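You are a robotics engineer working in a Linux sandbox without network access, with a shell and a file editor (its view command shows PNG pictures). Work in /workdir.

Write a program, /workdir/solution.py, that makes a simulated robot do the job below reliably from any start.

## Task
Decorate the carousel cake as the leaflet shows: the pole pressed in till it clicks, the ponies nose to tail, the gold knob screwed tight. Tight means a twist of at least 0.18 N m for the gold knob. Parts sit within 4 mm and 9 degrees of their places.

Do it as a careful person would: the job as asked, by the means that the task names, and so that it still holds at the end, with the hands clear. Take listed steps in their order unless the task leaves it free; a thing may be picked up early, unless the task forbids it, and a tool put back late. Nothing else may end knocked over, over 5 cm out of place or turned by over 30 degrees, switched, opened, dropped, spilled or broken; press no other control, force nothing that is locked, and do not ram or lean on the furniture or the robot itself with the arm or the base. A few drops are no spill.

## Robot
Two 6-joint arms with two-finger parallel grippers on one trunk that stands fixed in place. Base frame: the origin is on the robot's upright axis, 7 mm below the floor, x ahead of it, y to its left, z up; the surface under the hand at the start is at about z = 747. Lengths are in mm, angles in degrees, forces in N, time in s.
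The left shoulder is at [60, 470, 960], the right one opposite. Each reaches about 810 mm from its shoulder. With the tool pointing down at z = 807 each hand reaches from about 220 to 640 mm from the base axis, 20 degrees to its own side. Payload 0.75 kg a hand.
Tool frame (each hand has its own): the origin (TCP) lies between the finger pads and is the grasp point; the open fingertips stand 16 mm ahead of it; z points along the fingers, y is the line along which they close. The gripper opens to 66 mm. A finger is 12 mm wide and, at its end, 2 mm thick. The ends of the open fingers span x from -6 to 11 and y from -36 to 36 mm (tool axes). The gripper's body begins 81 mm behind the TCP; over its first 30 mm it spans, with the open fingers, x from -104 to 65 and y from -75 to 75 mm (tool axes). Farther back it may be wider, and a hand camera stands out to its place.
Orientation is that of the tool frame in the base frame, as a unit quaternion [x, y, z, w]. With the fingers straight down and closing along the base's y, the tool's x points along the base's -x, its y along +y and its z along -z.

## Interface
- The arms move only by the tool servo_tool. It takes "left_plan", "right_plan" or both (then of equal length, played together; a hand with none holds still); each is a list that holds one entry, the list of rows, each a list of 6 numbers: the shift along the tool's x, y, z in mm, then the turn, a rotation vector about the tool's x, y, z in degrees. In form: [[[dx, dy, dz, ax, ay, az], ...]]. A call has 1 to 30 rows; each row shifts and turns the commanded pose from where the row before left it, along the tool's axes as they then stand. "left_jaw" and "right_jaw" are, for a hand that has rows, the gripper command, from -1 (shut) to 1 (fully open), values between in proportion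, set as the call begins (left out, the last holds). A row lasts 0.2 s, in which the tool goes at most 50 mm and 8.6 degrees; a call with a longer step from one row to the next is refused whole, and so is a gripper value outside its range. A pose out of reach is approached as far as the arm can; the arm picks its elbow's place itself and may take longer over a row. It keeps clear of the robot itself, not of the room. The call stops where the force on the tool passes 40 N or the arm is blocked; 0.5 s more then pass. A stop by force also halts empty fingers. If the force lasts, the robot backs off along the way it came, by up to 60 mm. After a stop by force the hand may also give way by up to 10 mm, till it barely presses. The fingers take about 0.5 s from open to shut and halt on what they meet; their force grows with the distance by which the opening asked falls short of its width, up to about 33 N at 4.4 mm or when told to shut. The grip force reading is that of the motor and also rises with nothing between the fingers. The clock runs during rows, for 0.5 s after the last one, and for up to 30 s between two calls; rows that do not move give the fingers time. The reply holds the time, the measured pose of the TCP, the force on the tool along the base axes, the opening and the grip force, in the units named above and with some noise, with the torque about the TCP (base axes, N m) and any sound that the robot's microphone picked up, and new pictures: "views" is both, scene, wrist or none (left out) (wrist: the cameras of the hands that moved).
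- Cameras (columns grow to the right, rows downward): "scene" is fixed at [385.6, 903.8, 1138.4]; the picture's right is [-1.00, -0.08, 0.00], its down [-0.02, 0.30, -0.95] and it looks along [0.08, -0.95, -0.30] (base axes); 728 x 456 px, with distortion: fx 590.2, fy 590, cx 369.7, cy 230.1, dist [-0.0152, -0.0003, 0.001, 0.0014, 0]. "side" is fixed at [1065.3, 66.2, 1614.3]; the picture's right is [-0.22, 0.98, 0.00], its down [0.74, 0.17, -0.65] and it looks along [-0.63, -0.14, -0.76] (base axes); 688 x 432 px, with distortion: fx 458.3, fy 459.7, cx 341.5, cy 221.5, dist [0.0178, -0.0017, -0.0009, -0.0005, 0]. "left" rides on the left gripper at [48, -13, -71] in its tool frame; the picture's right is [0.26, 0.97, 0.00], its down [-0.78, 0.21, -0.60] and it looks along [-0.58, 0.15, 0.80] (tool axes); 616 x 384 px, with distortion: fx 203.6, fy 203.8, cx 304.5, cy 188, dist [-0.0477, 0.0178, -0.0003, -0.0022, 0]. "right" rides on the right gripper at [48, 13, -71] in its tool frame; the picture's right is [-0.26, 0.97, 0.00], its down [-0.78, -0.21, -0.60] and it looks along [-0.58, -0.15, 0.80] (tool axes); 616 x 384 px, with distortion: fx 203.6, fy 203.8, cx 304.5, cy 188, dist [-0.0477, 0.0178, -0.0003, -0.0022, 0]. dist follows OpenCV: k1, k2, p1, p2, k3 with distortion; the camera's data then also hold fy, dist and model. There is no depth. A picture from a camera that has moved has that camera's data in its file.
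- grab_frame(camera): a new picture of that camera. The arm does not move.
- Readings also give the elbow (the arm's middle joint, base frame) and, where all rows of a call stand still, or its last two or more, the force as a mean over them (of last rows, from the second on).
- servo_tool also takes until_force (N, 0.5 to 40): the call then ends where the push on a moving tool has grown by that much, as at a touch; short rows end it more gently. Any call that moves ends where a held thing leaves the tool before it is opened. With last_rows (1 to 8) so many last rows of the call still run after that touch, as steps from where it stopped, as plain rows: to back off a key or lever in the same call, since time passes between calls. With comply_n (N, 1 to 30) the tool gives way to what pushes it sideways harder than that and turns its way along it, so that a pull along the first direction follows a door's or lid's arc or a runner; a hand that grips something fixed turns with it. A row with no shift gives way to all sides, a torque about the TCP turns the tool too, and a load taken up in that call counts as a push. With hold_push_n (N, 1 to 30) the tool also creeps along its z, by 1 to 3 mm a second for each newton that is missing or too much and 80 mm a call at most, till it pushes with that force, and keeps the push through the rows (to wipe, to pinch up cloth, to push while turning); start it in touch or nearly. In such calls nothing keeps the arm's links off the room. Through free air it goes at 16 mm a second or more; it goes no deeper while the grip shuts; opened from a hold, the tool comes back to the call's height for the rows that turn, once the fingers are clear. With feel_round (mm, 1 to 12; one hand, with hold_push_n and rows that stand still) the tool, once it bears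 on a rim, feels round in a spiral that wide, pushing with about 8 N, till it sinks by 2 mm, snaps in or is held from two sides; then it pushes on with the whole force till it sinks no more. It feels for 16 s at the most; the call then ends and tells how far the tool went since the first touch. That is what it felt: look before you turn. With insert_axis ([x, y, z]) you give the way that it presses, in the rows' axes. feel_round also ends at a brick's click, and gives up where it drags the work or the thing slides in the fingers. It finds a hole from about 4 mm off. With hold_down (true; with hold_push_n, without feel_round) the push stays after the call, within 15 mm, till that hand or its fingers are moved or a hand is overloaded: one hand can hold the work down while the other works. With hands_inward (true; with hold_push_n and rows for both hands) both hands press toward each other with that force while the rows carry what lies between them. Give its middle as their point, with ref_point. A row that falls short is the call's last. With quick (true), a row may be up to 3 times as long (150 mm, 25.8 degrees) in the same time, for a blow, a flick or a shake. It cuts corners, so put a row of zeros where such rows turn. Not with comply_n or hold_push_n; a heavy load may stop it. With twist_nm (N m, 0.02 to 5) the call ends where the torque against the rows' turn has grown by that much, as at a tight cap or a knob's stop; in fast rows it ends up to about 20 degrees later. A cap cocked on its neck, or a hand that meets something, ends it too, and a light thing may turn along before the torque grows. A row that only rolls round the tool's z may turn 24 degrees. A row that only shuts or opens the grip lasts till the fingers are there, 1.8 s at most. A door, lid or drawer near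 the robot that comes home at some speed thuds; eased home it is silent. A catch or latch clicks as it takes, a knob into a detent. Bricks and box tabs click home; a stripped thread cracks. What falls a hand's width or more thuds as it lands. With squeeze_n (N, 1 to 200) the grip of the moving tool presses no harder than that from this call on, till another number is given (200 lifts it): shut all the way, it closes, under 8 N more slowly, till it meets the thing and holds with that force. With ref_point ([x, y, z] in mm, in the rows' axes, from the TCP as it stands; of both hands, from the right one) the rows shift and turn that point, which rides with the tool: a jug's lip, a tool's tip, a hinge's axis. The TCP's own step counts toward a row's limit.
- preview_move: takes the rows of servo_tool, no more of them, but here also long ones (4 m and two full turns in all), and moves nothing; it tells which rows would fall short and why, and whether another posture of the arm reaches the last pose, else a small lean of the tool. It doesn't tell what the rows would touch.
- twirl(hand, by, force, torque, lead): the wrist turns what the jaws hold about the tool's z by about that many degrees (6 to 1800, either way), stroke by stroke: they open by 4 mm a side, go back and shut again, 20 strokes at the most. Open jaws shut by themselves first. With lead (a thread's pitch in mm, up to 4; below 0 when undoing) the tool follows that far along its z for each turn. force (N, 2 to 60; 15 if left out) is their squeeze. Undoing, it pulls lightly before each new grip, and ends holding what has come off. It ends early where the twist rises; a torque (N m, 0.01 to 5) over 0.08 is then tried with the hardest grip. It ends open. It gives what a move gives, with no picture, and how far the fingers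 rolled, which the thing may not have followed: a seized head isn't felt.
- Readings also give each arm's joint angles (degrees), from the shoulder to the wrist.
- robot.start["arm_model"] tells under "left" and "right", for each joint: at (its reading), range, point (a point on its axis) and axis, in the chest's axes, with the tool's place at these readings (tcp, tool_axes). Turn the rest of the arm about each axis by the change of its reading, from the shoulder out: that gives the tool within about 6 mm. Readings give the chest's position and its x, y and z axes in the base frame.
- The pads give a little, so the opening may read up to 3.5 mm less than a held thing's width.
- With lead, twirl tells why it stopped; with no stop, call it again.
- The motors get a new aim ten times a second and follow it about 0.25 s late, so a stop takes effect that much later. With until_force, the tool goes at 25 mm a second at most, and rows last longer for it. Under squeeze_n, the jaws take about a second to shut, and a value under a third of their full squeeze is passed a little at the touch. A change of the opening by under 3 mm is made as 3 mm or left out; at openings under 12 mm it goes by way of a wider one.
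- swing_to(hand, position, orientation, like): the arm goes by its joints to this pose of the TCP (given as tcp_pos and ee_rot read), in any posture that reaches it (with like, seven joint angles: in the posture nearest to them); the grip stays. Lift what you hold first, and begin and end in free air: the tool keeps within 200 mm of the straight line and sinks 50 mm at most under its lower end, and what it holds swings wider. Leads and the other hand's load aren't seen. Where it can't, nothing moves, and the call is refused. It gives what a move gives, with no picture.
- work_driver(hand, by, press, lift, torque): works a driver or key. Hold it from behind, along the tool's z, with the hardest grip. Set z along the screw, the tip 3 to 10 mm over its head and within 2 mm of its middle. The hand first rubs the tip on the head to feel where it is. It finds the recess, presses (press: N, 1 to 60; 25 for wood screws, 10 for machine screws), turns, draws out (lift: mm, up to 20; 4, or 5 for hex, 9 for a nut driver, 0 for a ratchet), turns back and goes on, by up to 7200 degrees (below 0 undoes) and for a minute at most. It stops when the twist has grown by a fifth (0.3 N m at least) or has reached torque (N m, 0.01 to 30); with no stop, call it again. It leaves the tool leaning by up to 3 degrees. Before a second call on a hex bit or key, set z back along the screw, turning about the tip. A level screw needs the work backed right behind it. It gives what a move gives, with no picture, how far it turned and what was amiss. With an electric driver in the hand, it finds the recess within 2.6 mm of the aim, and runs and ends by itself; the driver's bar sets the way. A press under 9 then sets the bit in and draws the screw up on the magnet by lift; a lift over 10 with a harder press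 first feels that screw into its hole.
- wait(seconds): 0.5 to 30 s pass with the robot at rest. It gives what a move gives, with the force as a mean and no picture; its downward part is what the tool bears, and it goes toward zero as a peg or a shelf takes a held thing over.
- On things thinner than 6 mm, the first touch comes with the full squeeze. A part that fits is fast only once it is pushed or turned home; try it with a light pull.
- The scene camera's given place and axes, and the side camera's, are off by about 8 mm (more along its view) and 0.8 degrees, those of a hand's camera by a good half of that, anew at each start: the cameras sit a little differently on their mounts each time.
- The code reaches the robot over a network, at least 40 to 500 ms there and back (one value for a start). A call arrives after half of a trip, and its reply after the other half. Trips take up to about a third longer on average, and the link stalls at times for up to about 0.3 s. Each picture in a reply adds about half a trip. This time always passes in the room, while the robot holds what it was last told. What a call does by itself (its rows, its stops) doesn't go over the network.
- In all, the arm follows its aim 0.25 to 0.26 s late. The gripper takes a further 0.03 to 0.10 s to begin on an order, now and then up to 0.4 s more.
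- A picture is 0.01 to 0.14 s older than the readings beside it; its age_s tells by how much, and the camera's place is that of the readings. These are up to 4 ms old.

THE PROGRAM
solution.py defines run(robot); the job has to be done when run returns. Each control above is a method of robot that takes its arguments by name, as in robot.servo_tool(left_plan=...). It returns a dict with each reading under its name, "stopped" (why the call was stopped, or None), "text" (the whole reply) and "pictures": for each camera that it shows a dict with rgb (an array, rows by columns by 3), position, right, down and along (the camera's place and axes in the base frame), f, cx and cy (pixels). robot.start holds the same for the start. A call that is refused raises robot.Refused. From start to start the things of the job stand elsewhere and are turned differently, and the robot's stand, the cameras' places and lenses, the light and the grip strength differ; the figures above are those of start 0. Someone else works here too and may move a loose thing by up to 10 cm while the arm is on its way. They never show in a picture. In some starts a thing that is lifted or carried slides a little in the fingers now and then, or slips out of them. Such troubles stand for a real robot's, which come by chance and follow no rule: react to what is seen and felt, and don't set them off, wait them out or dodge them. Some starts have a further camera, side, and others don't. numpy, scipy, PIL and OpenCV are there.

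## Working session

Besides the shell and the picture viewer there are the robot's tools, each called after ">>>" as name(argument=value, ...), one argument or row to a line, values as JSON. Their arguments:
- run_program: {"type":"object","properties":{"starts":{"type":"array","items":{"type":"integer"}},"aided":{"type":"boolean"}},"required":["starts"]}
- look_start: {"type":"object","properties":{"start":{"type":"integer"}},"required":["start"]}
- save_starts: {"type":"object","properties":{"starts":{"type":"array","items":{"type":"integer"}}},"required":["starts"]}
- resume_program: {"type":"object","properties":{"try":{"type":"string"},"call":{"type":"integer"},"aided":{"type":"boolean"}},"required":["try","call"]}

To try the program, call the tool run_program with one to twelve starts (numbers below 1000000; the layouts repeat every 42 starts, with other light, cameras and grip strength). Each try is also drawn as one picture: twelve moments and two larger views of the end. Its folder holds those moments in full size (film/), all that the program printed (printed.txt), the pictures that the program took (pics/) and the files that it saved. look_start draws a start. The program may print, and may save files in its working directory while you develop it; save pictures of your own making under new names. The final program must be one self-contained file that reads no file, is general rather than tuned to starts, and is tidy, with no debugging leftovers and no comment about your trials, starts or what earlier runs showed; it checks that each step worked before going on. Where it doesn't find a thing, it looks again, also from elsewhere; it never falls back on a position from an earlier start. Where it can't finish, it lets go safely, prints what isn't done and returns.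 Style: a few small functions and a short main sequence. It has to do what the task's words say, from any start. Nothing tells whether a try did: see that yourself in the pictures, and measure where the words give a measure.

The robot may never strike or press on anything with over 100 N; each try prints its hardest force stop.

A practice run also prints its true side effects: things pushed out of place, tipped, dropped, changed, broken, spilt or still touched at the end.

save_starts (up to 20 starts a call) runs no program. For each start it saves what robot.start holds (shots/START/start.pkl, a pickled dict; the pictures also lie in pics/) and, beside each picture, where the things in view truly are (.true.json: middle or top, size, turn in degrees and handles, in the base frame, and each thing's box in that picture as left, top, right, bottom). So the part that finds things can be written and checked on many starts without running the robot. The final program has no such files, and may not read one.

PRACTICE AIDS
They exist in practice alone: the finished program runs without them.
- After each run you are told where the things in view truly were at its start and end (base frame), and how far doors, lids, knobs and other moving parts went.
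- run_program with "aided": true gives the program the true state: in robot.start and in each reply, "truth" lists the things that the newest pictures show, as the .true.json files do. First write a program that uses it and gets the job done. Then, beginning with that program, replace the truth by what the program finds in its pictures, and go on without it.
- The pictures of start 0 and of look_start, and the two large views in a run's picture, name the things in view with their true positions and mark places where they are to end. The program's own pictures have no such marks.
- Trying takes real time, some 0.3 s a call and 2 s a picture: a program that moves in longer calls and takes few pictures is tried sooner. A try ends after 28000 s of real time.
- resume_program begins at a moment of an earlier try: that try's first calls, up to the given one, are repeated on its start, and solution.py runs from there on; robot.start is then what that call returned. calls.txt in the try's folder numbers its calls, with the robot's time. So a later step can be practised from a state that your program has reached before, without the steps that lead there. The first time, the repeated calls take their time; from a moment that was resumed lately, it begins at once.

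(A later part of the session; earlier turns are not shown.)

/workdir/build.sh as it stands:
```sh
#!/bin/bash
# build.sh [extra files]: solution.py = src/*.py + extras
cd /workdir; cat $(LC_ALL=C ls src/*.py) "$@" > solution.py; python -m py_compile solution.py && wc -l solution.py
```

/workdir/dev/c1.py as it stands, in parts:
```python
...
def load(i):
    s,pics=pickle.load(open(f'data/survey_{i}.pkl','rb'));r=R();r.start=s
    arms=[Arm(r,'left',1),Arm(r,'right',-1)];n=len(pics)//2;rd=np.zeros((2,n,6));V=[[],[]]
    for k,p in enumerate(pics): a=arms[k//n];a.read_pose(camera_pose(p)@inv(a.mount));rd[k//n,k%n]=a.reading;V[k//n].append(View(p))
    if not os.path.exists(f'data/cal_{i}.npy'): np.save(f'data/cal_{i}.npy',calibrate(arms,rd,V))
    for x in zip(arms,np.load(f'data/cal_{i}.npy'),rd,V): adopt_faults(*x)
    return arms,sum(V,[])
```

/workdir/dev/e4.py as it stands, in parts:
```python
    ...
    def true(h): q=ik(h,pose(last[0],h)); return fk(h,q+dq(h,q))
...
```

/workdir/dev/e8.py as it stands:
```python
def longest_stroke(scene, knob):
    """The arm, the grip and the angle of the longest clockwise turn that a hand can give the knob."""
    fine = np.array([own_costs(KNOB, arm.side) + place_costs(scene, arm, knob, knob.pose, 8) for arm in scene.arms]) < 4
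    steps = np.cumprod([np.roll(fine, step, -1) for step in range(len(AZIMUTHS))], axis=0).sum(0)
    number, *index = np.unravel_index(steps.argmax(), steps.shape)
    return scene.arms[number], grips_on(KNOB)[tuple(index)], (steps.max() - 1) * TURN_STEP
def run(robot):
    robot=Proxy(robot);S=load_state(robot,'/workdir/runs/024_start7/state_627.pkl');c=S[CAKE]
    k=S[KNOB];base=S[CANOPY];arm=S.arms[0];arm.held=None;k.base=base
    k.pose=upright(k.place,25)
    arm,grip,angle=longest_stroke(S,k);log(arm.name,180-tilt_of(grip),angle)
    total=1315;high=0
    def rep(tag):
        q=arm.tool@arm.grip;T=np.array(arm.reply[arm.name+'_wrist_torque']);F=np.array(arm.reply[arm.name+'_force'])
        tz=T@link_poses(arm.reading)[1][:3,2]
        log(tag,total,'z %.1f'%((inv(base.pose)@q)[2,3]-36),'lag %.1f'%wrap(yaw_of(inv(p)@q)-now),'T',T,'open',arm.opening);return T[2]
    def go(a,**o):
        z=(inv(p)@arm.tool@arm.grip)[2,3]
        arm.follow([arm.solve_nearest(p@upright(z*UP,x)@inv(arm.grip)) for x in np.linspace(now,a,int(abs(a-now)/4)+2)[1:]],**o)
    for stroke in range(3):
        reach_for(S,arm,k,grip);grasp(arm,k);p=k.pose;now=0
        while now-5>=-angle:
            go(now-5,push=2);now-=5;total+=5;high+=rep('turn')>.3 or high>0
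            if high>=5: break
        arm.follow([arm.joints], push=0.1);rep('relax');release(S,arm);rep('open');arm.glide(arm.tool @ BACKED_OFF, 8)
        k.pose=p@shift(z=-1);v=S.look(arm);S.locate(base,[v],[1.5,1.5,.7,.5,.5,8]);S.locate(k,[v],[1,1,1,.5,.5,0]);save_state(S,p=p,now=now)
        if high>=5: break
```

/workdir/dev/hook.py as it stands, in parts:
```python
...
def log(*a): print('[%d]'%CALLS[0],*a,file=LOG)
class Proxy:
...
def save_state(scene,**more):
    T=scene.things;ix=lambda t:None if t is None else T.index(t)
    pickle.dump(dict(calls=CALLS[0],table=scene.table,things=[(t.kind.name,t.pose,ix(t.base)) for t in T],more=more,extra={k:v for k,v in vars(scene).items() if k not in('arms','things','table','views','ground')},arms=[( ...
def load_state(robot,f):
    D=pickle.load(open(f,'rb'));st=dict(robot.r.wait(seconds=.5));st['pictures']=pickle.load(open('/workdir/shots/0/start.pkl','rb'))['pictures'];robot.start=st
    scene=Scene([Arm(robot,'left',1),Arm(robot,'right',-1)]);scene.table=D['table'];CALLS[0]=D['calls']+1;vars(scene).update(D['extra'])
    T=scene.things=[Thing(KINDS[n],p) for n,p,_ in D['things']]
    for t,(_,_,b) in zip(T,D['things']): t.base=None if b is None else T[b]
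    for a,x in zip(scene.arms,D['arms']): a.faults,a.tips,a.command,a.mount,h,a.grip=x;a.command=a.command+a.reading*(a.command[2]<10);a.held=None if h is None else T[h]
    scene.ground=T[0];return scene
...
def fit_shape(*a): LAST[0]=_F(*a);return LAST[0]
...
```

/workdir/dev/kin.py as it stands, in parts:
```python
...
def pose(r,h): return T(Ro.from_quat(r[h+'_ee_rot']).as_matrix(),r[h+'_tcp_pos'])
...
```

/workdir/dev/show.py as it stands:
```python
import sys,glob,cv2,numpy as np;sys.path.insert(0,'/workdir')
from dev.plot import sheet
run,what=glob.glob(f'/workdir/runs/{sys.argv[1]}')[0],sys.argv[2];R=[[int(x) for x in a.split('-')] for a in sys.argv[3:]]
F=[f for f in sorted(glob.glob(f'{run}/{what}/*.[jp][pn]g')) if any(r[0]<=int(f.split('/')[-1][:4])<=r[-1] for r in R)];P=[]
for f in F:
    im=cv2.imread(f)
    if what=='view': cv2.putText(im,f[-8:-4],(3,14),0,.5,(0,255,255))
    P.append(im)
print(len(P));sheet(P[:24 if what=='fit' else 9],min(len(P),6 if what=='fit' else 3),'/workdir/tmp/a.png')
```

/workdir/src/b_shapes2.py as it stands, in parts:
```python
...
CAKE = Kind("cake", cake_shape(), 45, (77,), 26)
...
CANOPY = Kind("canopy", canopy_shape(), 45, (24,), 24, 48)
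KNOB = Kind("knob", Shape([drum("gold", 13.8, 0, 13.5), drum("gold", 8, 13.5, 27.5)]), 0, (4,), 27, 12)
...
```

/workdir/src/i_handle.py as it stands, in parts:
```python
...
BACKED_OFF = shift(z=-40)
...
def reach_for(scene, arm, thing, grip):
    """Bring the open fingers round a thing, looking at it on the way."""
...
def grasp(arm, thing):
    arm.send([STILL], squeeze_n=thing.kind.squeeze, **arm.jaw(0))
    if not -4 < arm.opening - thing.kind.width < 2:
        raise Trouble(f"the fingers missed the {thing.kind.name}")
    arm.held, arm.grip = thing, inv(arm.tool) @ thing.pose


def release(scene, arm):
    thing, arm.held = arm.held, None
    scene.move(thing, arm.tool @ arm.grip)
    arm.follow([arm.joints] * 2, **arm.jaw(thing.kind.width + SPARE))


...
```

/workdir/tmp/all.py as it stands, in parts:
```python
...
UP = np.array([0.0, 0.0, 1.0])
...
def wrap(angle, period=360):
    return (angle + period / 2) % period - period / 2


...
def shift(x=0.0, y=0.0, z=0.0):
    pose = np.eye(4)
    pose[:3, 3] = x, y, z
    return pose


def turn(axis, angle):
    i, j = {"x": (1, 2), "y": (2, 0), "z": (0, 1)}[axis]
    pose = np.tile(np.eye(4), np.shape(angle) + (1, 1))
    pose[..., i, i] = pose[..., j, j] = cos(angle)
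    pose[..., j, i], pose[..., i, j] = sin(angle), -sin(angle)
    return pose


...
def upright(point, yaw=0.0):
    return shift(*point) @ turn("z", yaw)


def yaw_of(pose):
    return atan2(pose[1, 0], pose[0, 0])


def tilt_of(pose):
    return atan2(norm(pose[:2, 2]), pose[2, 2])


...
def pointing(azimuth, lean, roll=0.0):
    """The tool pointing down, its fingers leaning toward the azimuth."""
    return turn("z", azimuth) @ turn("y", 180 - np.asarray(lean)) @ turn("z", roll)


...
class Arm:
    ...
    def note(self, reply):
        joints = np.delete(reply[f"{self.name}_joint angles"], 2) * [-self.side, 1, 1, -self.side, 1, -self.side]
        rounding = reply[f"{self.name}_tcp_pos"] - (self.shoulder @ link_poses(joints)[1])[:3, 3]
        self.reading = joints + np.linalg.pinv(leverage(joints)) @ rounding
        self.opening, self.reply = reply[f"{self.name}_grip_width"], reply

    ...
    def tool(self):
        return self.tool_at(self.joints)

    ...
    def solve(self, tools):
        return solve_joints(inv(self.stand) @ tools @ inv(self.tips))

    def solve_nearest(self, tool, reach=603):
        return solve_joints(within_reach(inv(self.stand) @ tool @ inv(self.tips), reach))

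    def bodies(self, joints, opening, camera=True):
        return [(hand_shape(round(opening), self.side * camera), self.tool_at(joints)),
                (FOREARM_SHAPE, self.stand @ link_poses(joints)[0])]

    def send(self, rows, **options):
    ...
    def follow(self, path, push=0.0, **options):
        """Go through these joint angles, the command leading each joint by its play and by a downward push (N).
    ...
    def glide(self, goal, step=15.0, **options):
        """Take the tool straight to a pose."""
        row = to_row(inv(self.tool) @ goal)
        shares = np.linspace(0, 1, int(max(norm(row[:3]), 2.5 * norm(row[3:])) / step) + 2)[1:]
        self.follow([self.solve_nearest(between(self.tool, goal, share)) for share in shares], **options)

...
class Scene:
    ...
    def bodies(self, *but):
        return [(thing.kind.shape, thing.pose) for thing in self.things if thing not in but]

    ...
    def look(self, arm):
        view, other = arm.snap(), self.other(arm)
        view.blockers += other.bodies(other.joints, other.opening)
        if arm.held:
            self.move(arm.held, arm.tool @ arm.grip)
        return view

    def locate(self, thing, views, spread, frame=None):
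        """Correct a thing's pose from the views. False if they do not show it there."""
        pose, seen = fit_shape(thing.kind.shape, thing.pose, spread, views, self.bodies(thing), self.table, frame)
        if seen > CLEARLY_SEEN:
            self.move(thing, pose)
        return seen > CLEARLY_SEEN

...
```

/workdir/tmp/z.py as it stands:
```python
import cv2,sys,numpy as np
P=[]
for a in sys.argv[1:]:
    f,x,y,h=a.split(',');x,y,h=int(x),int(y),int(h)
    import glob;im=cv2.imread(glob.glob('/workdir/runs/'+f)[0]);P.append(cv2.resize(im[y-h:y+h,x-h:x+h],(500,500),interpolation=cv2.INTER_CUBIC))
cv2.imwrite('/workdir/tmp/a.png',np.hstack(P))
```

View /workdir/tmp/a.png

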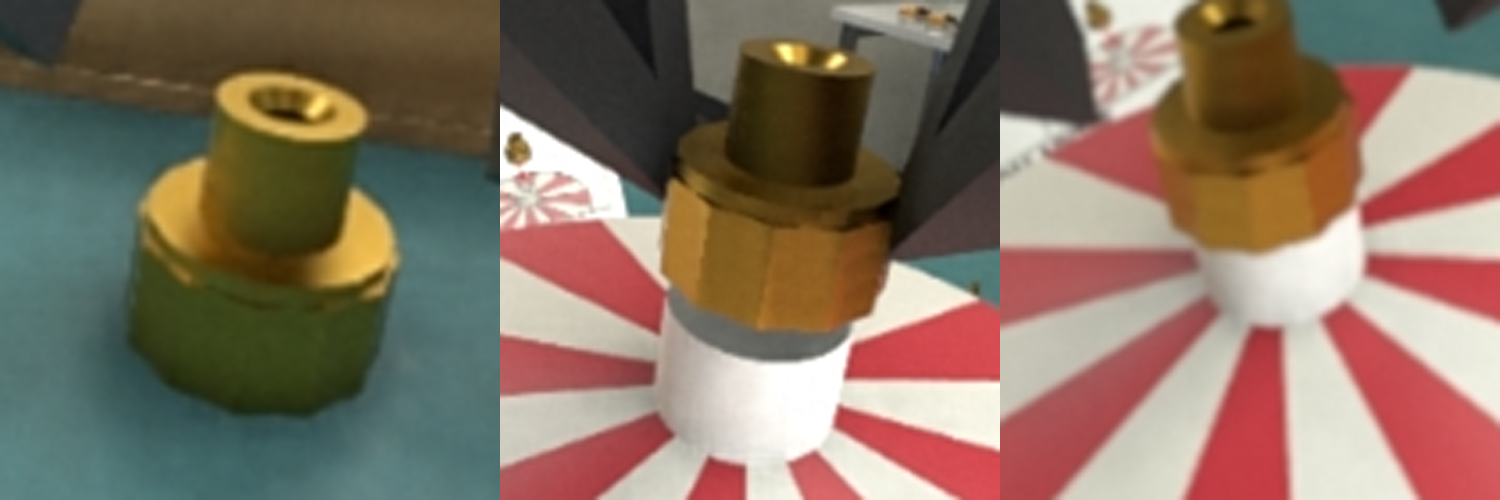

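```bash
cd /workdir && sed -E 's/ +/ /g; s/\[ /[/g; s/ \]/]/g' runs/025*/log.txt | cut -c1-110 | head -86 | tail -66 | sed 's/ open.*//; s/turn //'; cat runs/025*/printed.txt
```

```text
[650] 1395 z -1.5 lag 0.6 T [0.07 0. 0.13]
[651] 1400 z -1.4 lag 0.5 T [0.07 -0.23 0.08]
[652] 1405 z -1.3 lag 0.4 T [0.09 -0.12 0.1]
[653] 1410 z -1.3 lag 0.4 T [0.15 -0.18 0.15]
[654] 1415 z -1.3 lag 0.4 T [0.11 -0.09 0.13]
[655] 1420 z -1.3 lag 0.6 T [0.08 -0.13 0.15]
[656] 1425 z -1.5 lag 0.4 T [0.21 -0.1 0.16]
[657] 1430 z -1.5 lag 0.5 T [0.05 -0.09 0.15]
[658] 1435 z -1.5 lag 0.3 T [-0.05 -0.13 0.19]
[659] 1440 z -1.6 lag 0.7 T [-0.1 -0.07 0.21]
[660] 1445 z -1.6 lag 0.6 T [0.1 0.02 0.15]
[661] 1450 z -1.6 lag 0.7 T [-0.06 -0.1 0.23]
[662] 1455 z -1.6 lag 0.5 T [-0.02 -0.14 0.16]
[663] 1460 z -1.7 lag 0.4 T [0. -0.12 0.2]
[664] 1465 z -1.7 lag 0.5 T [-0.15 0.21 0.19]
[665] 1470 z -1.8 lag 0.4 T [-0.09 0.13 0.18]
[666] relax 1470 z -2.0 lag 0.5 T [0.09 0.21 -0.1]
[667]
[668] glide {} err [-2.43 0.55 0.8] F [-10.0, -19.2, -5.0]
[669] locate canopy 1 seen 0.94 d [-1.43 -0.99 -0.23] dtilt 0.0 at [460.99 -68.12 934.03] tilt 0.3 yaw 147.4
[669] locate knob 1 seen 0.86 d [0.75 -0.2 0.42] dtilt 0.1 at [462.17 -68.01 968.56] tilt 0.2 yaw 14.5
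[669] STATE saved 281s
[672] locate knob 1 seen 0.84 d [-0.7 0.4 0.18] dtilt 0.0 at [461.47 -67.61 968.74] tilt 0.2 yaw 14.5
[673] settle 2.5 calls 1 err [0.11 -1.66 0.28]
[674] settle 1 calls 1 err [0.34 -0.62 -0.4]
[675] grasp
[676] 1475 z -1.6 lag 0.3 T [0.05 0.26 0.22]
[677] 1480 z -1.5 lag 0.8 T [-0.09 0.18 0.18]
[678] 1485 z -1.4 lag 0.8 T [-0.07 0.21 0.21]
[679] 1490 z -1.3 lag 0.6 T [-0.03 0.2 0.19]
[680] 1495 z -1.5 lag 0.7 T [0.02 0.19 0.16]
[681] 1500 z -1.5 lag 0.7 T [-0.06 0.26 0.17]
[682] 1505 z -1.5 lag 0.5 T [-0.06 0.24 0.18]
[683] 1510 z -1.4 lag 0.7 T [0.11 -0.03 0.16]
[684] 1515 z -1.4 lag 0.8 T [-0.04 -0.11 0.15]
[685] 1520 z -1.3 lag 0.6 T [0.02 -0.15 0.12]
[686] 1525 z -1.3 lag 0.8 T [-0.07 -0.1 0.12]
[687] 1530 z -1.4 lag 0.5 T [-0.05 -0.08 0.13]
[688] 1535 z -1.5 lag 0.6 T [-0.04 -0.11 0.11]
[689] 1540 z -1.2 lag 0.5 T [-0.2 0.09 0.11]
[690] 1545 z -1.2 lag 0.2 T [0.14 -0.07 0.13]
[691] 1550 z -1.4 lag 0.3 T [0.19 -0.12 0.19]
[692] 1555 z -1.3 lag 0.2 T [0.14 -0.11 0.22]
[693] 1560 z -1.5 lag 0.6 T [-0.16 -0.02 0.23]
[694] 1565 z -1.5 lag 0.7 T [-0.13 0. 0.17]
[695] 1570 z -1.5 lag 0.2 T [0.04 -0.02 0.21]
[696] 1575 z -1.5 lag 0.6 T [-0.11 -0.02 0.2]
[697] 1580 z -1.3 lag 0.7 T [-0.11 0.05 0.29]
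[698] 1585 z -1.4 lag 0.6 T [-0.12 -0.02 0.22]
[699] 1590 z -1.8 lag 0.5 T [-0.12 0.05 0.21]
[700] 1595 z -1.8 lag 0.6 T [-0.12 0.02 0.24]
[701] 1600 z -1.5 lag 0.6 T [-0.16 0.06 0.21]
[702] 1605 z -1.5 lag 0.3 T [-0.13 0.09 0.23]
[703] 1610 z -1.5 lag 0.6 T [-0.18 0.14 0.23]
[704] 1615 z -1.6 lag 0.5 T [-0.09 0.05 0.17]
[705] 1620 z -2.0 lag 0.7 T [-0.07 0.07 0.18]
[706] 1625 z -2.1 lag 1.3 T [-0.2 0.05 0.34]
[707] relax 1625 z -2.2 lag 1.2 T [-0.03 0.22 -0.06]
[708]
[709] glide {} err [-8.98 -12.25 -3.54] F [-1.4, -2.2, -4.7]
[710] locate canopy 1 seen 0.93 d [-0.21 0.47 0.05] dtilt 0.1 at [460.78 -67.65 934.08] tilt 0.2 yaw 163.2
[710] locate knob 1 seen 0.95 d [-0.08 -0.96 1.53] dtilt 0.4 at [461.04 -68. 969.32] tilt 0.3 yaw 30.2
[710] STATE saved 366s
[713] locate knob 1 seen 0.88 d [0.08 -0.18 -0.34] dtilt 0.0 at [461.12 -68.18 968.98] tilt 0.3 yaw 30.2
[714] settle 2.5 calls 1 err [-0.12 -0.13 -2.05]
[715] settle 1 calls 1 err [0.36 0.31 -0.93]
```

View /workdir/runs/025_start7/film.png

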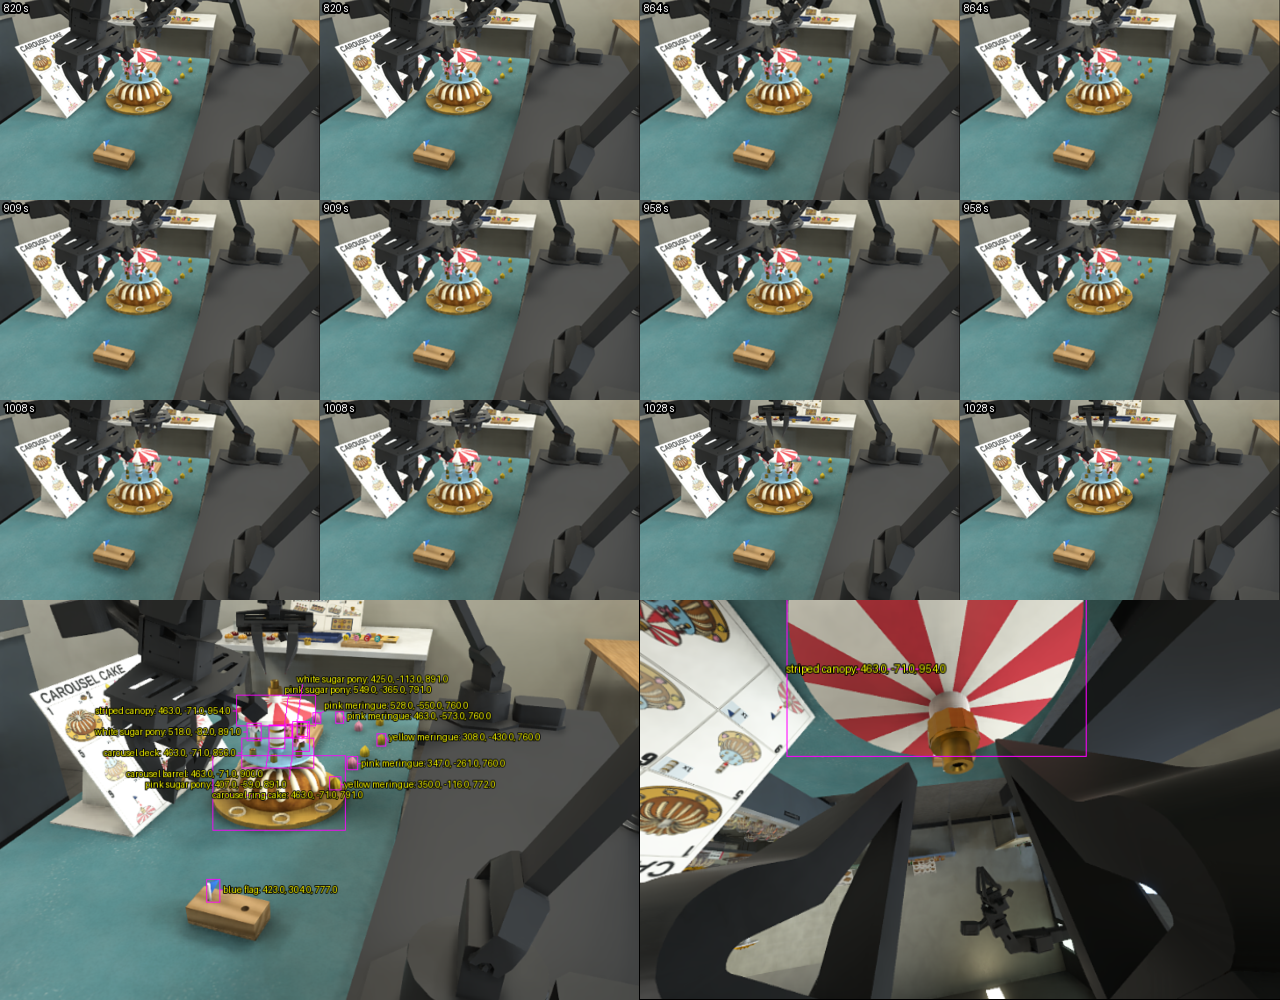

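```bash
cd /workdir && python - <<'E'
import json,glob
for f in glob.glob('shots/7/pics/*.true.json'):
    d=json.load(open(f));print(f,type(d),len(d));L=d if isinstance(d,list) else d.get('things',d)
    print([x['name'] for x in L]);print([x for x in L if 'knob' in x['name'] or 'pole' in x['name']])
E
```

```text
shots/7/pics/000_side.true.json <class 'dict'> 2
['carousel ring cake', 'carousel deck', 'carousel barrel', 'white sugar pony', 'pink sugar pony', 'white sugar pony', 'pink sugar pony', 'white sugar pony', 'pink sugar pony', 'striped canopy', 'blue flag', 'pink meringue', 'yellow meringue', 'pink meringue', 'yellow meringue', 'pink meringue']
[]
shots/7/pics/000_scene.true.json <class 'dict'> 2
['carousel ring cake', 'carousel deck', 'carousel barrel', 'white sugar pony', 'pink sugar pony', 'white sugar pony', 'pink sugar pony', 'white sugar pony', 'pink sugar pony', 'striped canopy', 'blue flag', 'pink meringue', 'yellow meringue', 'pink meringue', 'yellow meringue', 'pink meringue']
[]
shots/7/pics/000_right.true.json <class 'dict'> 2
['carousel ring cake', 'carousel deck', 'carousel barrel', 'white sugar pony', 'pink sugar pony', 'white sugar pony', 'pink sugar pony', 'white sugar pony', 'pink sugar pony', 'striped canopy', 'blue flag', 'pink meringue', 'yellow meringue', 'pink meringue', 'yellow meringue', 'pink meringue']
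[]
shots/7/pics/000_left.true.json <class 'dict'> 2
['carousel ring cake', 'carousel deck', 'carousel barrel', 'white sugar pony', 'pink sugar pony', 'white sugar pony', 'pink sugar pony', 'white sugar pony', 'pink sugar pony', 'striped canopy', 'blue flag', 'pink meringue', 'yellow meringue', 'pink meringue', 'yellow meringue', 'pink meringue']
[]
```

```bash
cd /workdir && python - <<'E'
import json,glob,collections
C=collections.Counter();K=collections.Counter()
for f in glob.glob('shots/*/pics/*.true.json'):
    d=json.load(open(f));K.update(d.keys());C.update(x['name'] for x in d['things'])
print(C,K);print({k:v for k,v in d.items() if k!='things'})
E
python dev/show.py '025*' view 669 710 724; ls runs/025*/pics | head -4; python tmp/z.py '021*/view/0316.png,260,260,60' '021*/view/0316.png,230,215,50' '021*/view/0314.png,50,220,50'
```

```text
Counter({'white sugar pony': 360, 'pink sugar pony': 360, 'pink meringue': 360, 'yellow meringue': 240, 'carousel ring cake': 120, 'carousel deck': 120, 'carousel barrel': 120, 'striped canopy': 120, 'blue flag': 120}) Counter({'time_s': 120, 'things': 120})
{'time_s': 0.0}
3
685_right.json
685_right.png
689_right.json
689_right.png
```

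View /workdir/tmp/a.png

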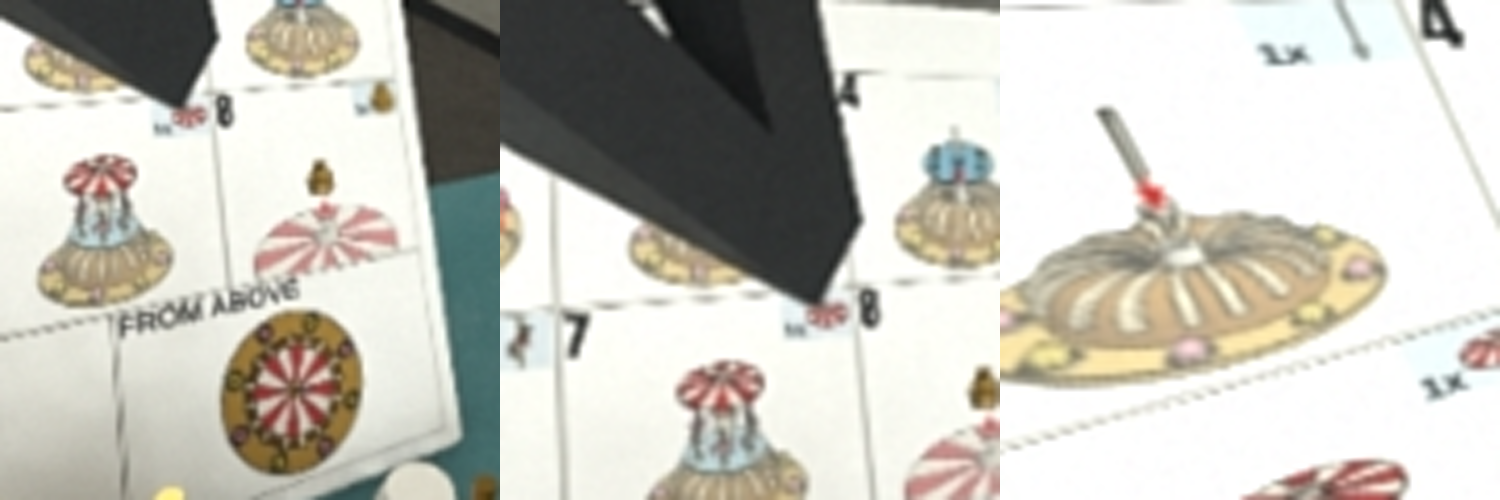

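```bash
cd /workdir && python - <<'E'
s=open('dev/e8.py').read()
s=s[:s.index('def run')]+'''def run(robot):
    robot=Proxy(robot);S=load_state(robot,'/workdir/runs/025_start7/state_724.pkl');c=S[CAKE]
    k=S[KNOB];base=S[CANOPY];k.pose=upright(k.place,25)
    arm,grip,angle=longest_stroke(S,k);log(arm.name,180-tilt_of(grip),angle)
    total=1645;high=0
    def rep(tag):
        q=arm.tool@arm.grip;T=np.array(arm.reply[arm.name+'_wrist_torque']);v=S.look(arm)
        P,seen=fit_shape(CANOPY.shape,base.pose@turn('z',-7),[1,1,.5,.3,.3,6],[v],S.bodies(base),S.table);dy=yaw_of(inv(base.pose)@P);base.pose=P
        log(tag,total,'z %.1f'%((inv(base.pose)@q)[2,3]-36),'lag %.1f'%wrap(yaw_of(inv(p)@q)-now),'T',T[2],'open',arm.opening,'canopy %.1f %.2f'%(dy,seen),'%.1f'%P[2,3]);return T[2]
    def go(a,**o):
        z=(inv(p)@arm.tool@arm.grip)[2,3]
        arm.follow([arm.solve_nearest(p@upright(z*UP,x)@inv(arm.grip)) for x in np.linspace(now,a,int(abs(a-now)/4)+2)[1:]],**o)
    for stroke in range(4):
        reach_for(S,arm,k,grip);grasp(arm,k);p=k.pose;now=0
        while now-15>=-angle:
            go(now-15,push=.1);now-=15;total+=15;high+=rep('turn')>.35
            if high>=2: break
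        arm.follow([arm.joints], push=0.1);rep('relax');release(S,arm);arm.glide(arm.tool @ BACKED_OFF, 8)
        k.pose=p;v=S.look(arm);S.locate(base,[v],[1.5,1.5,.7,.5,.5,8]);S.locate(k,[v],[1,1,1,.5,.5,0]);k.pose=upright(k.place,25);save_state(S,p=p,now=now)
        if high>=2: break
'''
open('dev/e8.py','w').write(s)
E
./build.sh dev/hook.py dev/e8.py
```

```text
1343 solution.py
```

>>> resume_program(
  try="025_start7",
  call=724,
)

```text
start 7: the program crashed; ended at 1053 s after 27 calls; force stops 0; side effects: fair knob is still touched; picture: runs/026_start7/film.png
truly, at the start (base frame, mm): carousel ring cake middle [468.0, -72.0, 791.0], turned -91.0 degrees; carousel deck middle [496.0, 183.0, 754.0], turned -76.0 degrees; carousel barrel middle [412.0, -391.0, 782.0], turned -57.0 degrees; white sugar pony middle [543.0, -287.0, 791.0], turned -84.0 degrees; pink sugar pony middle [495.0, -371.0, 791.0], turned -84.0 degrees; white sugar pony middle [559.0, -443.0, 791.0], turned -84.0 degrees; pink sugar pony middle [551.0, -365.0, 791.0], turned -84.0 degrees; white sugar pony middle [503.0, -448.0, 791.0], turned -84.0 degrees; pink sugar pony middle [488.0, -293.0, 791.0], turned -84.0 degrees; striped canopy middle [296.0, 185.0, 764.0], turned -86.0 degrees; blue flag middle [421.0, 304.0, 777.0], turned -93.0 degrees; pink meringue middle [347.0, -261.0, 760.0], turned -161.0 degrees; yellow meringue middle [276.0, -129.0, 760.0], turned -5.0 degrees; pink meringue middle [528.0, -550.0, 760.0], turned -118.0 degrees; yellow meringue middle [308.0, -430.0, 760.0], turned 88.0 degrees; pink meringue middle [463.0, -573.0, 760.0], turned 33.0 degrees
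truly, at the end (base frame, mm): carousel ring cake middle [475.0, -64.0, 791.0], turned -92.0 degrees; carousel deck middle [475.0, -64.0, 856.0], turned 118.0 degrees; carousel barrel middle [475.0, -64.0, 900.0], turned -117.0 degrees; white sugar pony middle [541.0, -288.0, 791.0], turned -84.0 degrees; pink sugar pony middle [450.0, -113.0, 891.0], turned -17.0 degrees; white sugar pony middle [506.0, -111.0, 891.0], turned 43.0 degrees; pink sugar pony middle [549.0, -365.0, 791.0], turned -84.0 degrees; white sugar pony middle [424.0, -65.0, 891.0], turned -91.0 degrees; pink sugar pony middle [454.0, -15.0, 892.0], turned -149.0 degrees; striped canopy middle [475.0, -63.0, 954.0], turned -142.0 degrees; blue flag middle [423.0, 304.0, 777.0], turned -93.0 degrees; pink meringue middle [347.0, -261.0, 760.0], turned -161.0 degrees; yellow meringue middle [360.0, -106.0, 772.0], turned -163.0 degrees; pink meringue middle [528.0, -550.0, 760.0], turned -118.0 degrees; yellow meringue middle [308.0, -430.0, 760.0], turned 88.0 degrees; pink meringue middle [463.0, -573.0, 760.0], turned 33.0 degrees
Traceback (most recent call last):
  File "solution.py", line 1339, in run
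    go(now-15,push=.1);now-=15;total+=15;high+=rep('turn')>.35
    ~~^^^^^^^^^^^^^^^^
  File "solution.py", line 1335, in go
    arm.follow([arm.solve_nearest(p@upright(z*UP,x)@inv(arm.grip)) for x in np.linspace(now,a,int(abs(a-now)/4)+2)[1:]],**o)
    ~~~~~~~~~~^^^^^^^^^^^^^^^^^^^^^^^^^^^^^^^^^^^^^^^^^^^^^^^^^^^^^^^^^^^^^^^^^^^^^^^^^^^^^^^^^^^^^^^^^^^^^^^^^^^^^^^^^^^^^^
  File "solution.py", line 647, in follow
    self.send([to_row(inv(a) @ b) for a, b in zip(poses, poses[1:])], **options)
    ~~~~~~~~~^^^^^^^^^^^^^^^^^^^^^^^^^^^^^^^^^^^^^^^^^^^^^^^^^^^^^^^^^^^^^^^^^^^
  File "solution.py", line 634, in send
    raise Trouble(f"the {self.name} arm {self.reply['stopped']}")
<run_path>.Trouble: the right arm stopped in row 4 (right hand): the held thing left the tool; the commanded pose is now the measured one
```

```bash
cd /workdir && sed -E 's/ +/ /g; s/\[ /[/g; s/ \]/]/g' runs/026*/log.txt | cut -c1-110 | grep -v settle | sed 's/turn //'; cat runs/026*/printed.txt
```

```text
[725] right 49.0 165.0
[727] locate knob 1 seen 0.88 d [-0.06 -0.41 0.38] dtilt 0.0 at [461.11 -68.14 969.42] tilt 0.0 yaw 25.0
[734] grasp opening 26.4
[736] 1660 z -1.1 lag 0.4 T 0.19 open 26.7 canopy -7.8 0.96 934.4
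[738] 1675 z -0.9 lag 0.5 T 0.29 open 26.7 canopy -4.1 0.95 934.2
[740] 1690 z -0.8 lag 0.3 T 0.2 open 25.7 canopy -3.2 0.96 934.2
[742] 1705 z -0.9 lag 0.8 T 0.3 open 25.4 canopy -5.5 0.97 934.2
[744] 1720 z -1.0 lag 0.4 T 0.26 open 25.7 canopy -9.7 0.97 934.2
[746] 1735 z -0.5 lag 0.3 T 0.19 open 26.4 canopy -6.9 0.97 934.1
[748] 1750 z -0.8 lag 0.4 T 0.15 open 25.7 canopy -6.0 0.94 934.2
[750] 1765 z -0.5 lag 1.0 T 0.22 open 25.4 canopy -2.5 0.96 934.2
[751] REPLY servo_tool {'stopped in row 4 (right hand)': 'the held thing left the tool; the commanded pose is 
Traceback (most recent call last):
  File "solution.py", line 1339, in run
    go(now-15,push=.1);now-=15;total+=15;high+=rep('turn')>.35
    ~~^^^^^^^^^^^^^^^^
  File "solution.py", line 1335, in go
    arm.follow([arm.solve_nearest(p@upright(z*UP,x)@inv(arm.grip)) for x in np.linspace(now,a,int(abs(a-now)/4)+2)[1:]],**o)
    ~~~~~~~~~~^^^^^^^^^^^^^^^^^^^^^^^^^^^^^^^^^^^^^^^^^^^^^^^^^^^^^^^^^^^^^^^^^^^^^^^^^^^^^^^^^^^^^^^^^^^^^^^^^^^^^^^^^^^^^^
  File "solution.py", line 647, in follow
    self.send([to_row(inv(a) @ b) for a, b in zip(poses, poses[1:])], **options)
    ~~~~~~~~~^^^^^^^^^^^^^^^^^^^^^^^^^^^^^^^^^^^^^^^^^^^^^^^^^^^^^^^^^^^^^^^^^^^
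  File "solution.py", line 634, in send
    raise Trouble(f"the {self.name} arm {self.reply['stopped']}")
<run_path>.Trouble: the right arm stopped in row 4 (right hand): the held thing left the tool; the commanded pose is now the measured one
```

```bash
cd /workdir && grep turn runs/025*/log.txt | sed -E 's/.*turn ([0-9]+).*open (.*)/\1:\2/' | tr '\n' ' '; python - <<'E'
import cv2,glob,numpy as np
P=[cv2.resize(cv2.imread(f)[165:305,250:390],(380,380),interpolation=cv2.INTER_CUBIC) for f in sorted(glob.glob('runs/026*/view/*.png'))[1:9]]
cv2.imwrite('tmp/a.png',np.vstack([np.hstack(P[:4]),np.hstack(P[4:])]))
E
```

```text
1320:25.7 1325:25.7 1330:25.7 1335:25.7 1340:25.7 1345:25.7 1350:25.7 1355:25.7 1360:25.7 1365:25.7 1370:25.7 1375:25.7 1380:25.7 1385:25.7 1390:25.7 1395:25.7 1400:25.7 1405:25.7 1410:25.7 1415:25.7 1420:25.7 1425:25.7 1430:25.7 1435:25.7 1440:25.7 1445:25.7 1450:25.7 1455:25.7 1460:25.7 1465:25.7 1470:25.7 1475:25.7 1480:25.7 1485:25.7 1490:25.4 1495:25.4 1500:25.4 1505:25.4 1510:25.7 1515:25.4 1520:25.4 1525:25.4 1530:25.4 1535:25.4 1540:25.4 1545:25.4 1550:25.7 1555:25.7 1560:25.7 1565:25.7 1570:25.7 1575:25.7 1580:25.7 1585:25.7 1590:26.1 1595:26.1 1600:26.1 1605:26.1 1610:26.4 1615:26.4 1620:26.4 1625:26.7 1630:27.1 1635:26.7 1640:26.7 1645:26.7 
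```

View /workdir/tmp/a.png

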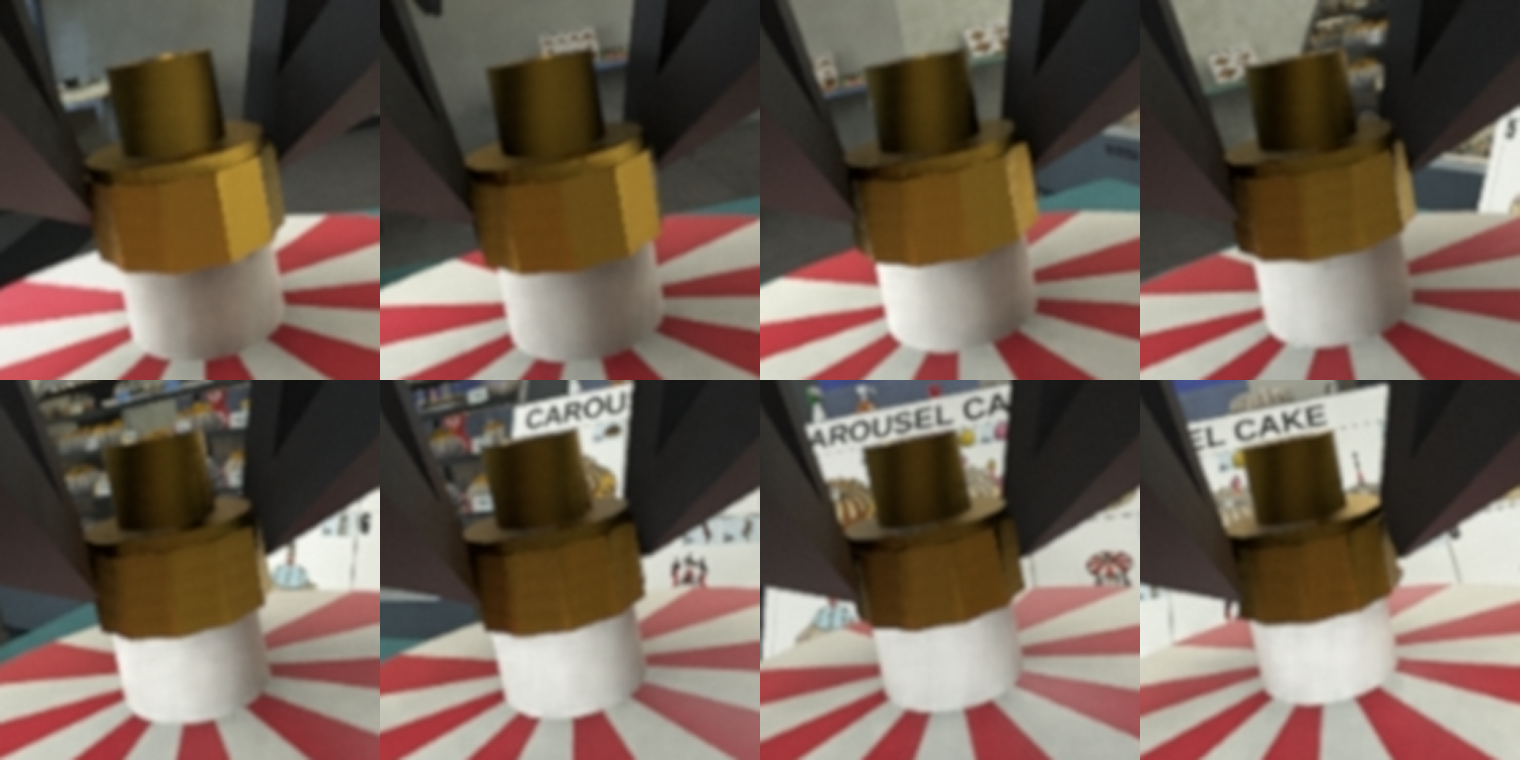

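```bash
cd /workdir && python - <<'E'
s=open('dev/e8.py').read()
s=s[:s.index('def run')]+'''def run(robot):
    robot=Proxy(robot);S=load_state(robot,'/workdir/runs/025_start7/state_724.pkl');c=S[CAKE]
    k=S[KNOB];base=S[CANOPY];k.pose=upright(k.place,0);arm=S.arms[1]
    grip=shift(z=-4)@pointing(45,0.5)@shift(-2.25,0,-16)
    log('joints',arm.solve(k.pose@grip))
    def rep(tag,g=-4):
        T=np.array(arm.reply[arm.name+'_wrist_torque']);G=arm.reply['right_grip_force'];v=S.look(arm)
        P,seen=fit_shape(CANOPY.shape,base.pose@turn('z',g),[1,1,.5,.3,.3,8],[v],S.bodies(base),S.table);dy=yaw_of(inv(base.pose)@P);base.pose=P
        log(tag,'J6 %.1f'%arm.reading[5],'lag %.1f'%(arm.command-arm.reading)[5],'z %.1f'%arm.tool[2,3],'T',T[2],'open',arm.opening,G,'canopy %.1f %.2f'%(dy,seen),P[:3,3])
    reach_for(S,arm,k,grip);grasp(arm,k);rep('start',0);save_state(S)
    for i in range(12):
        arm.send([[0,0,0,0,0,4]]*2);arm.command=arm.command+[0,0,0,0,0,8];rep('turn')
    r=robot.twirl(hand='right',by=360,torque=.25,lead=1.5,force=40);log(r['text']);arm.note(r);rep('twirl')
'''
open('dev/e8.py','w').write(s)
E
./build.sh dev/hook.py dev/e8.py
```

```text
1336 solution.py
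```

>>> resume_program(
  try="025_start7",
  call=724,
)

```text
start 7: the program crashed; ended at 1059 s after 38 calls; force stops 0; side effects: fair knob is still touched; picture: runs/027_start7/film.png
truly, at the start (base frame, mm): carousel ring cake middle [468.0, -72.0, 791.0], turned -91.0 degrees; carousel deck middle [496.0, 183.0, 754.0], turned -76.0 degrees; carousel barrel middle [412.0, -391.0, 782.0], turned -57.0 degrees; white sugar pony middle [543.0, -287.0, 791.0], turned -84.0 degrees; pink sugar pony middle [495.0, -371.0, 791.0], turned -84.0 degrees; white sugar pony middle [559.0, -443.0, 791.0], turned -84.0 degrees; pink sugar pony middle [551.0, -365.0, 791.0], turned -84.0 degrees; white sugar pony middle [503.0, -448.0, 791.0], turned -84.0 degrees; pink sugar pony middle [488.0, -293.0, 791.0], turned -84.0 degrees; striped canopy middle [296.0, 185.0, 764.0], turned -86.0 degrees; blue flag middle [421.0, 304.0, 777.0], turned -93.0 degrees; pink meringue middle [347.0, -261.0, 760.0], turned -161.0 degrees; yellow meringue middle [276.0, -129.0, 760.0], turned -5.0 degrees; pink meringue middle [528.0, -550.0, 760.0], turned -118.0 degrees; yellow meringue middle [308.0, -430.0, 760.0], turned 88.0 degrees; pink meringue middle [463.0, -573.0, 760.0], turned 33.0 degrees
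truly, at the end (base frame, mm): carousel ring cake middle [469.0, -72.0, 791.0], turned -92.0 degrees; carousel deck middle [469.0, -72.0, 856.0], turned 143.0 degrees; carousel barrel middle [469.0, -72.0, 900.0], turned -92.0 degrees; white sugar pony middle [541.0, -288.0, 791.0], turned -84.0 degrees; pink sugar pony middle [468.0, -124.0, 891.0], turned 7.0 degrees; white sugar pony middle [517.0, -102.0, 891.0], turned 68.0 degrees; pink sugar pony middle [549.0, -365.0, 791.0], turned -84.0 degrees; white sugar pony middle [419.0, -98.0, 891.0], turned -66.0 degrees; pink sugar pony middle [422.0, -42.0, 891.0], turned -125.0 degrees; striped canopy middle [469.0, -72.0, 954.0], turned -116.0 degrees; blue flag middle [423.0, 304.0, 777.0], turned -93.0 degrees; pink meringue middle [347.0, -261.0, 760.0], turned -161.0 degrees; yellow meringue middle [355.0, -115.0, 772.0], turned -163.0 degrees; pink meringue middle [528.0, -550.0, 760.0], turned -118.0 degrees; yellow meringue middle [308.0, -430.0, 760.0], turned 88.0 degrees; pink meringue middle [463.0, -573.0, 760.0], turned 33.0 degrees
Traceback (most recent call last):
  File "solution.py", line 1335, in run
    arm.send([[0,0,0,0,0,4]]*2);arm.command=arm.command+[0,0,0,0,0,8];rep('turn')
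    ~~~~~~~~^^^^^^^^^^^^^^^^^^^
  File "solution.py", line 634, in send
    raise Trouble(f"the {self.name} arm {self.reply['stopped']}")
<run_path>.Trouble: the right arm stopped in row 2 (right hand): the held thing left the tool; the commanded pose is now the measured one
```

```bash
cd /workdir && sed -E 's/ +/ /g; s/\[ /[/g; s/ \]/]/g' runs/027*/log.txt | cut -c1-300 | grep -Ev '^left|^chest|elbow' | sed 's/turn //'; cat runs/027*/printed.txt
```

```text
[725] joints [45.02 nan nan nan nan nan]
[727] locate knob 1 seen 0.94 d [-0.03 -0.65 -0.23] dtilt 0.0 at [461.14 -68.37 968.82] tilt 0.0 yaw 0.0
[734] settle 2.5 calls 7 err [-11.16 -11.3 -2.04]
[741] settle 1 calls 7 err [-5.91 -4.46 -0.86]
[742] grasp opening 24.8
[743] start J6 0.1 lag 0.0 z 980.3 T -0.13 open 24.8 27.4 canopy -0.1 0.95 [460.99 -67.73 934.11]
[743] STATE saved 13s
[745] J6 7.7 lag 0.4 z 980.2 T 0.26 open 25.1 28.3 canopy -5.0 0.95 [461.02 -67.48 934.11]
[747] J6 15.2 lag 0.9 z 979.9 T 0.32 open 25.4 27.8 canopy -3.7 0.93 [461.17 -67.33 933.97]
[749] J6 23.6 lag 0.5 z 980.2 T 0.18 open 24.4 27.8 canopy -1.9 0.89 [461.31 -67.36 934.21]
[751] J6 31.7 lag 0.4 z 979.9 T 0.21 open 23.1 28.4 canopy -1.0 0.88 [461.44 -67.04 934.05]
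[753] J6 39.5 lag 0.6 z 979.8 T 0.23 open 22.4 28.1 canopy -2.8 0.89 [463.17 -65.84 933.99]
[755] J6 47.3 lag 0.8 z 980.1 T 0.26 open 21.4 27.8 canopy -2.6 0.87 [463.21 -65.63 934.14]
[757] J6 55.7 lag 0.4 z 979.7 T 0.12 open 19.8 28.1 canopy -2.1 0.86 [463.28 -65.75 934.07]
[759] J6 63.5 lag 0.7 z 979.7 T 0.21 open 17.2 27.6 canopy -0.4 0.90 [463.5 -65.84 934.1]
[761] J6 71.7 lag 0.4 z 979.7 T 0.23 open 15.5 28.0 canopy -0.6 0.89 [463.62 -66.15 934.07]
[762] REPLY servo_tool {'stopped in row 2 (right hand)': 'the held thing left the tool; the commanded pose is now the measured one'} stopped in row 2 (right hand): the held thing left the tool; the commanded pose is now the measured one
Traceback (most recent call last):
  File "solution.py", line 1335, in run
    arm.send([[0,0,0,0,0,4]]*2);arm.command=arm.command+[0,0,0,0,0,8];rep('turn')
    ~~~~~~~~^^^^^^^^^^^^^^^^^^^
  File "solution.py", line 634, in send
    raise Trouble(f"the {self.name} arm {self.reply['stopped']}")
<run_path>.Trouble: the right arm stopped in row 2 (right hand): the held thing left the tool; the commanded pose is now the measured one
```

```bash
cd /workdir && python - <<'E'
s=open('dev/e8.py').read()
s=s[:s.index('def run')]+'''def run(robot):
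    robot=Proxy(robot);S=load_state(robot,'/workdir/runs/025_start7/state_724.pkl');c=S[CAKE]
    k=S[KNOB];base=S[CANOPY];k.pose=upright(k.place,0);arm=S.arms[1]
    grip=shift(z=6)@pointing(105,49)@shift(-2.25,0,-2)
    total=1645
    def rep(tag,g):
        q=arm.tool@arm.grip;T=np.array(arm.reply[arm.name+'_wrist_torque']);v=S.look(arm)
        P,seen=fit_shape(CANOPY.shape,base.pose@turn('z',g),[1,1,.5,.3,.3,6],[v],S.bodies(base),S.table);dy=yaw_of(inv(base.pose)@P);base.pose=P
        log(tag,total,'z %.1f'%((inv(base.pose)@q)[2,3]-36),'lag %.1f'%wrap(yaw_of(inv(p)@q)-now),'T',T[2],'open',arm.opening,'canopy %.1f %.2f'%(dy,seen),P[:3,3]);return T[2]
    def go(a,**o):
        z=(inv(p)@arm.tool@arm.grip)[2,3]
        arm.follow([arm.solve_nearest(p@upright(z*UP,x)@inv(arm.grip)) for x in np.linspace(now,a,int(abs(a-now)/4)+2)[1:]],**o)
    for stroke in range(2):
        reach_for(S,arm,k,grip);grasp(arm,k);p=k.pose;now=0;high=0
        while now-15>=-120 and high<3:
            go(now-15,push=.1);now-=15;total+=15;high+=rep('turn',-10)>.38
        if stroke or high>=3: break
        arm.follow([arm.joints], push=0.1);release(S,arm);arm.glide(arm.tool @ BACKED_OFF, 8);k.pose=upright(p[:3,3])
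    save_state(S,p=p,now=now)
    while now<0:
        go(now+15,push=.1);now+=15;total-=15;rep('back',7)
'''
open('dev/e8.py','w').write(s)
E
./build.sh dev/hook.py dev/e8.py
```

```text
1344 solution.py
```

>>> resume_program(
  try="025_start7",
  call=724,
)

```text
start 7: the program ran to its end; ended at 1087 s after 63 calls; force stops 0; side effects: fair knob is still touched; picture: runs/028_start7/film.png
truly, at the start (base frame, mm): carousel ring cake middle [468.0, -72.0, 791.0], turned -91.0 degrees; carousel deck middle [496.0, 183.0, 754.0], turned -76.0 degrees; carousel barrel middle [412.0, -391.0, 782.0], turned -57.0 degrees; white sugar pony middle [543.0, -287.0, 791.0], turned -84.0 degrees; pink sugar pony middle [495.0, -371.0, 791.0], turned -84.0 degrees; white sugar pony middle [559.0, -443.0, 791.0], turned -84.0 degrees; pink sugar pony middle [551.0, -365.0, 791.0], turned -84.0 degrees; white sugar pony middle [503.0, -448.0, 791.0], turned -84.0 degrees; pink sugar pony middle [488.0, -293.0, 791.0], turned -84.0 degrees; striped canopy middle [296.0, 185.0, 764.0], turned -86.0 degrees; blue flag middle [421.0, 304.0, 777.0], turned -93.0 degrees; pink meringue middle [347.0, -261.0, 760.0], turned -161.0 degrees; yellow meringue middle [276.0, -129.0, 760.0], turned -5.0 degrees; pink meringue middle [528.0, -550.0, 760.0], turned -118.0 degrees; yellow meringue middle [308.0, -430.0, 760.0], turned 88.0 degrees; pink meringue middle [463.0, -573.0, 760.0], turned 33.0 degrees
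truly, at the end (base frame, mm): carousel ring cake middle [453.0, -98.0, 791.0], turned -85.0 degrees; carousel deck middle [453.0, -98.0, 856.0], turned 113.0 degrees; carousel barrel middle [454.0, -98.0, 900.0], turned -122.0 degrees; white sugar pony middle [541.0, -288.0, 791.0], turned -84.0 degrees; pink sugar pony middle [427.0, -142.0, 891.0], turned -22.0 degrees; pink sugar pony middle [549.0, -365.0, 791.0], turned -84.0 degrees; white sugar pony middle [397.0, -96.0, 891.0], turned -94.0 degrees; pink sugar pony middle [427.0, -48.0, 891.0], turned -149.0 degrees; striped canopy middle [454.0, -98.0, 954.0], turned -147.0 degrees; blue flag middle [423.0, 304.0, 777.0], turned -93.0 degrees; pink meringue middle [347.0, -261.0, 760.0], turned -161.0 degrees; yellow meringue middle [345.0, -154.0, 772.0], turned -156.0 degrees; pink meringue middle [528.0, -550.0, 760.0], turned -118.0 degrees; yellow meringue middle [308.0, -430.0, 760.0], turned 88.0 degrees; pink meringue middle [463.0, -573.0, 760.0], turned 33.0 degrees; yellow meringue middle [332.0, -337.0, 760.0], turned 58.0 degrees
```

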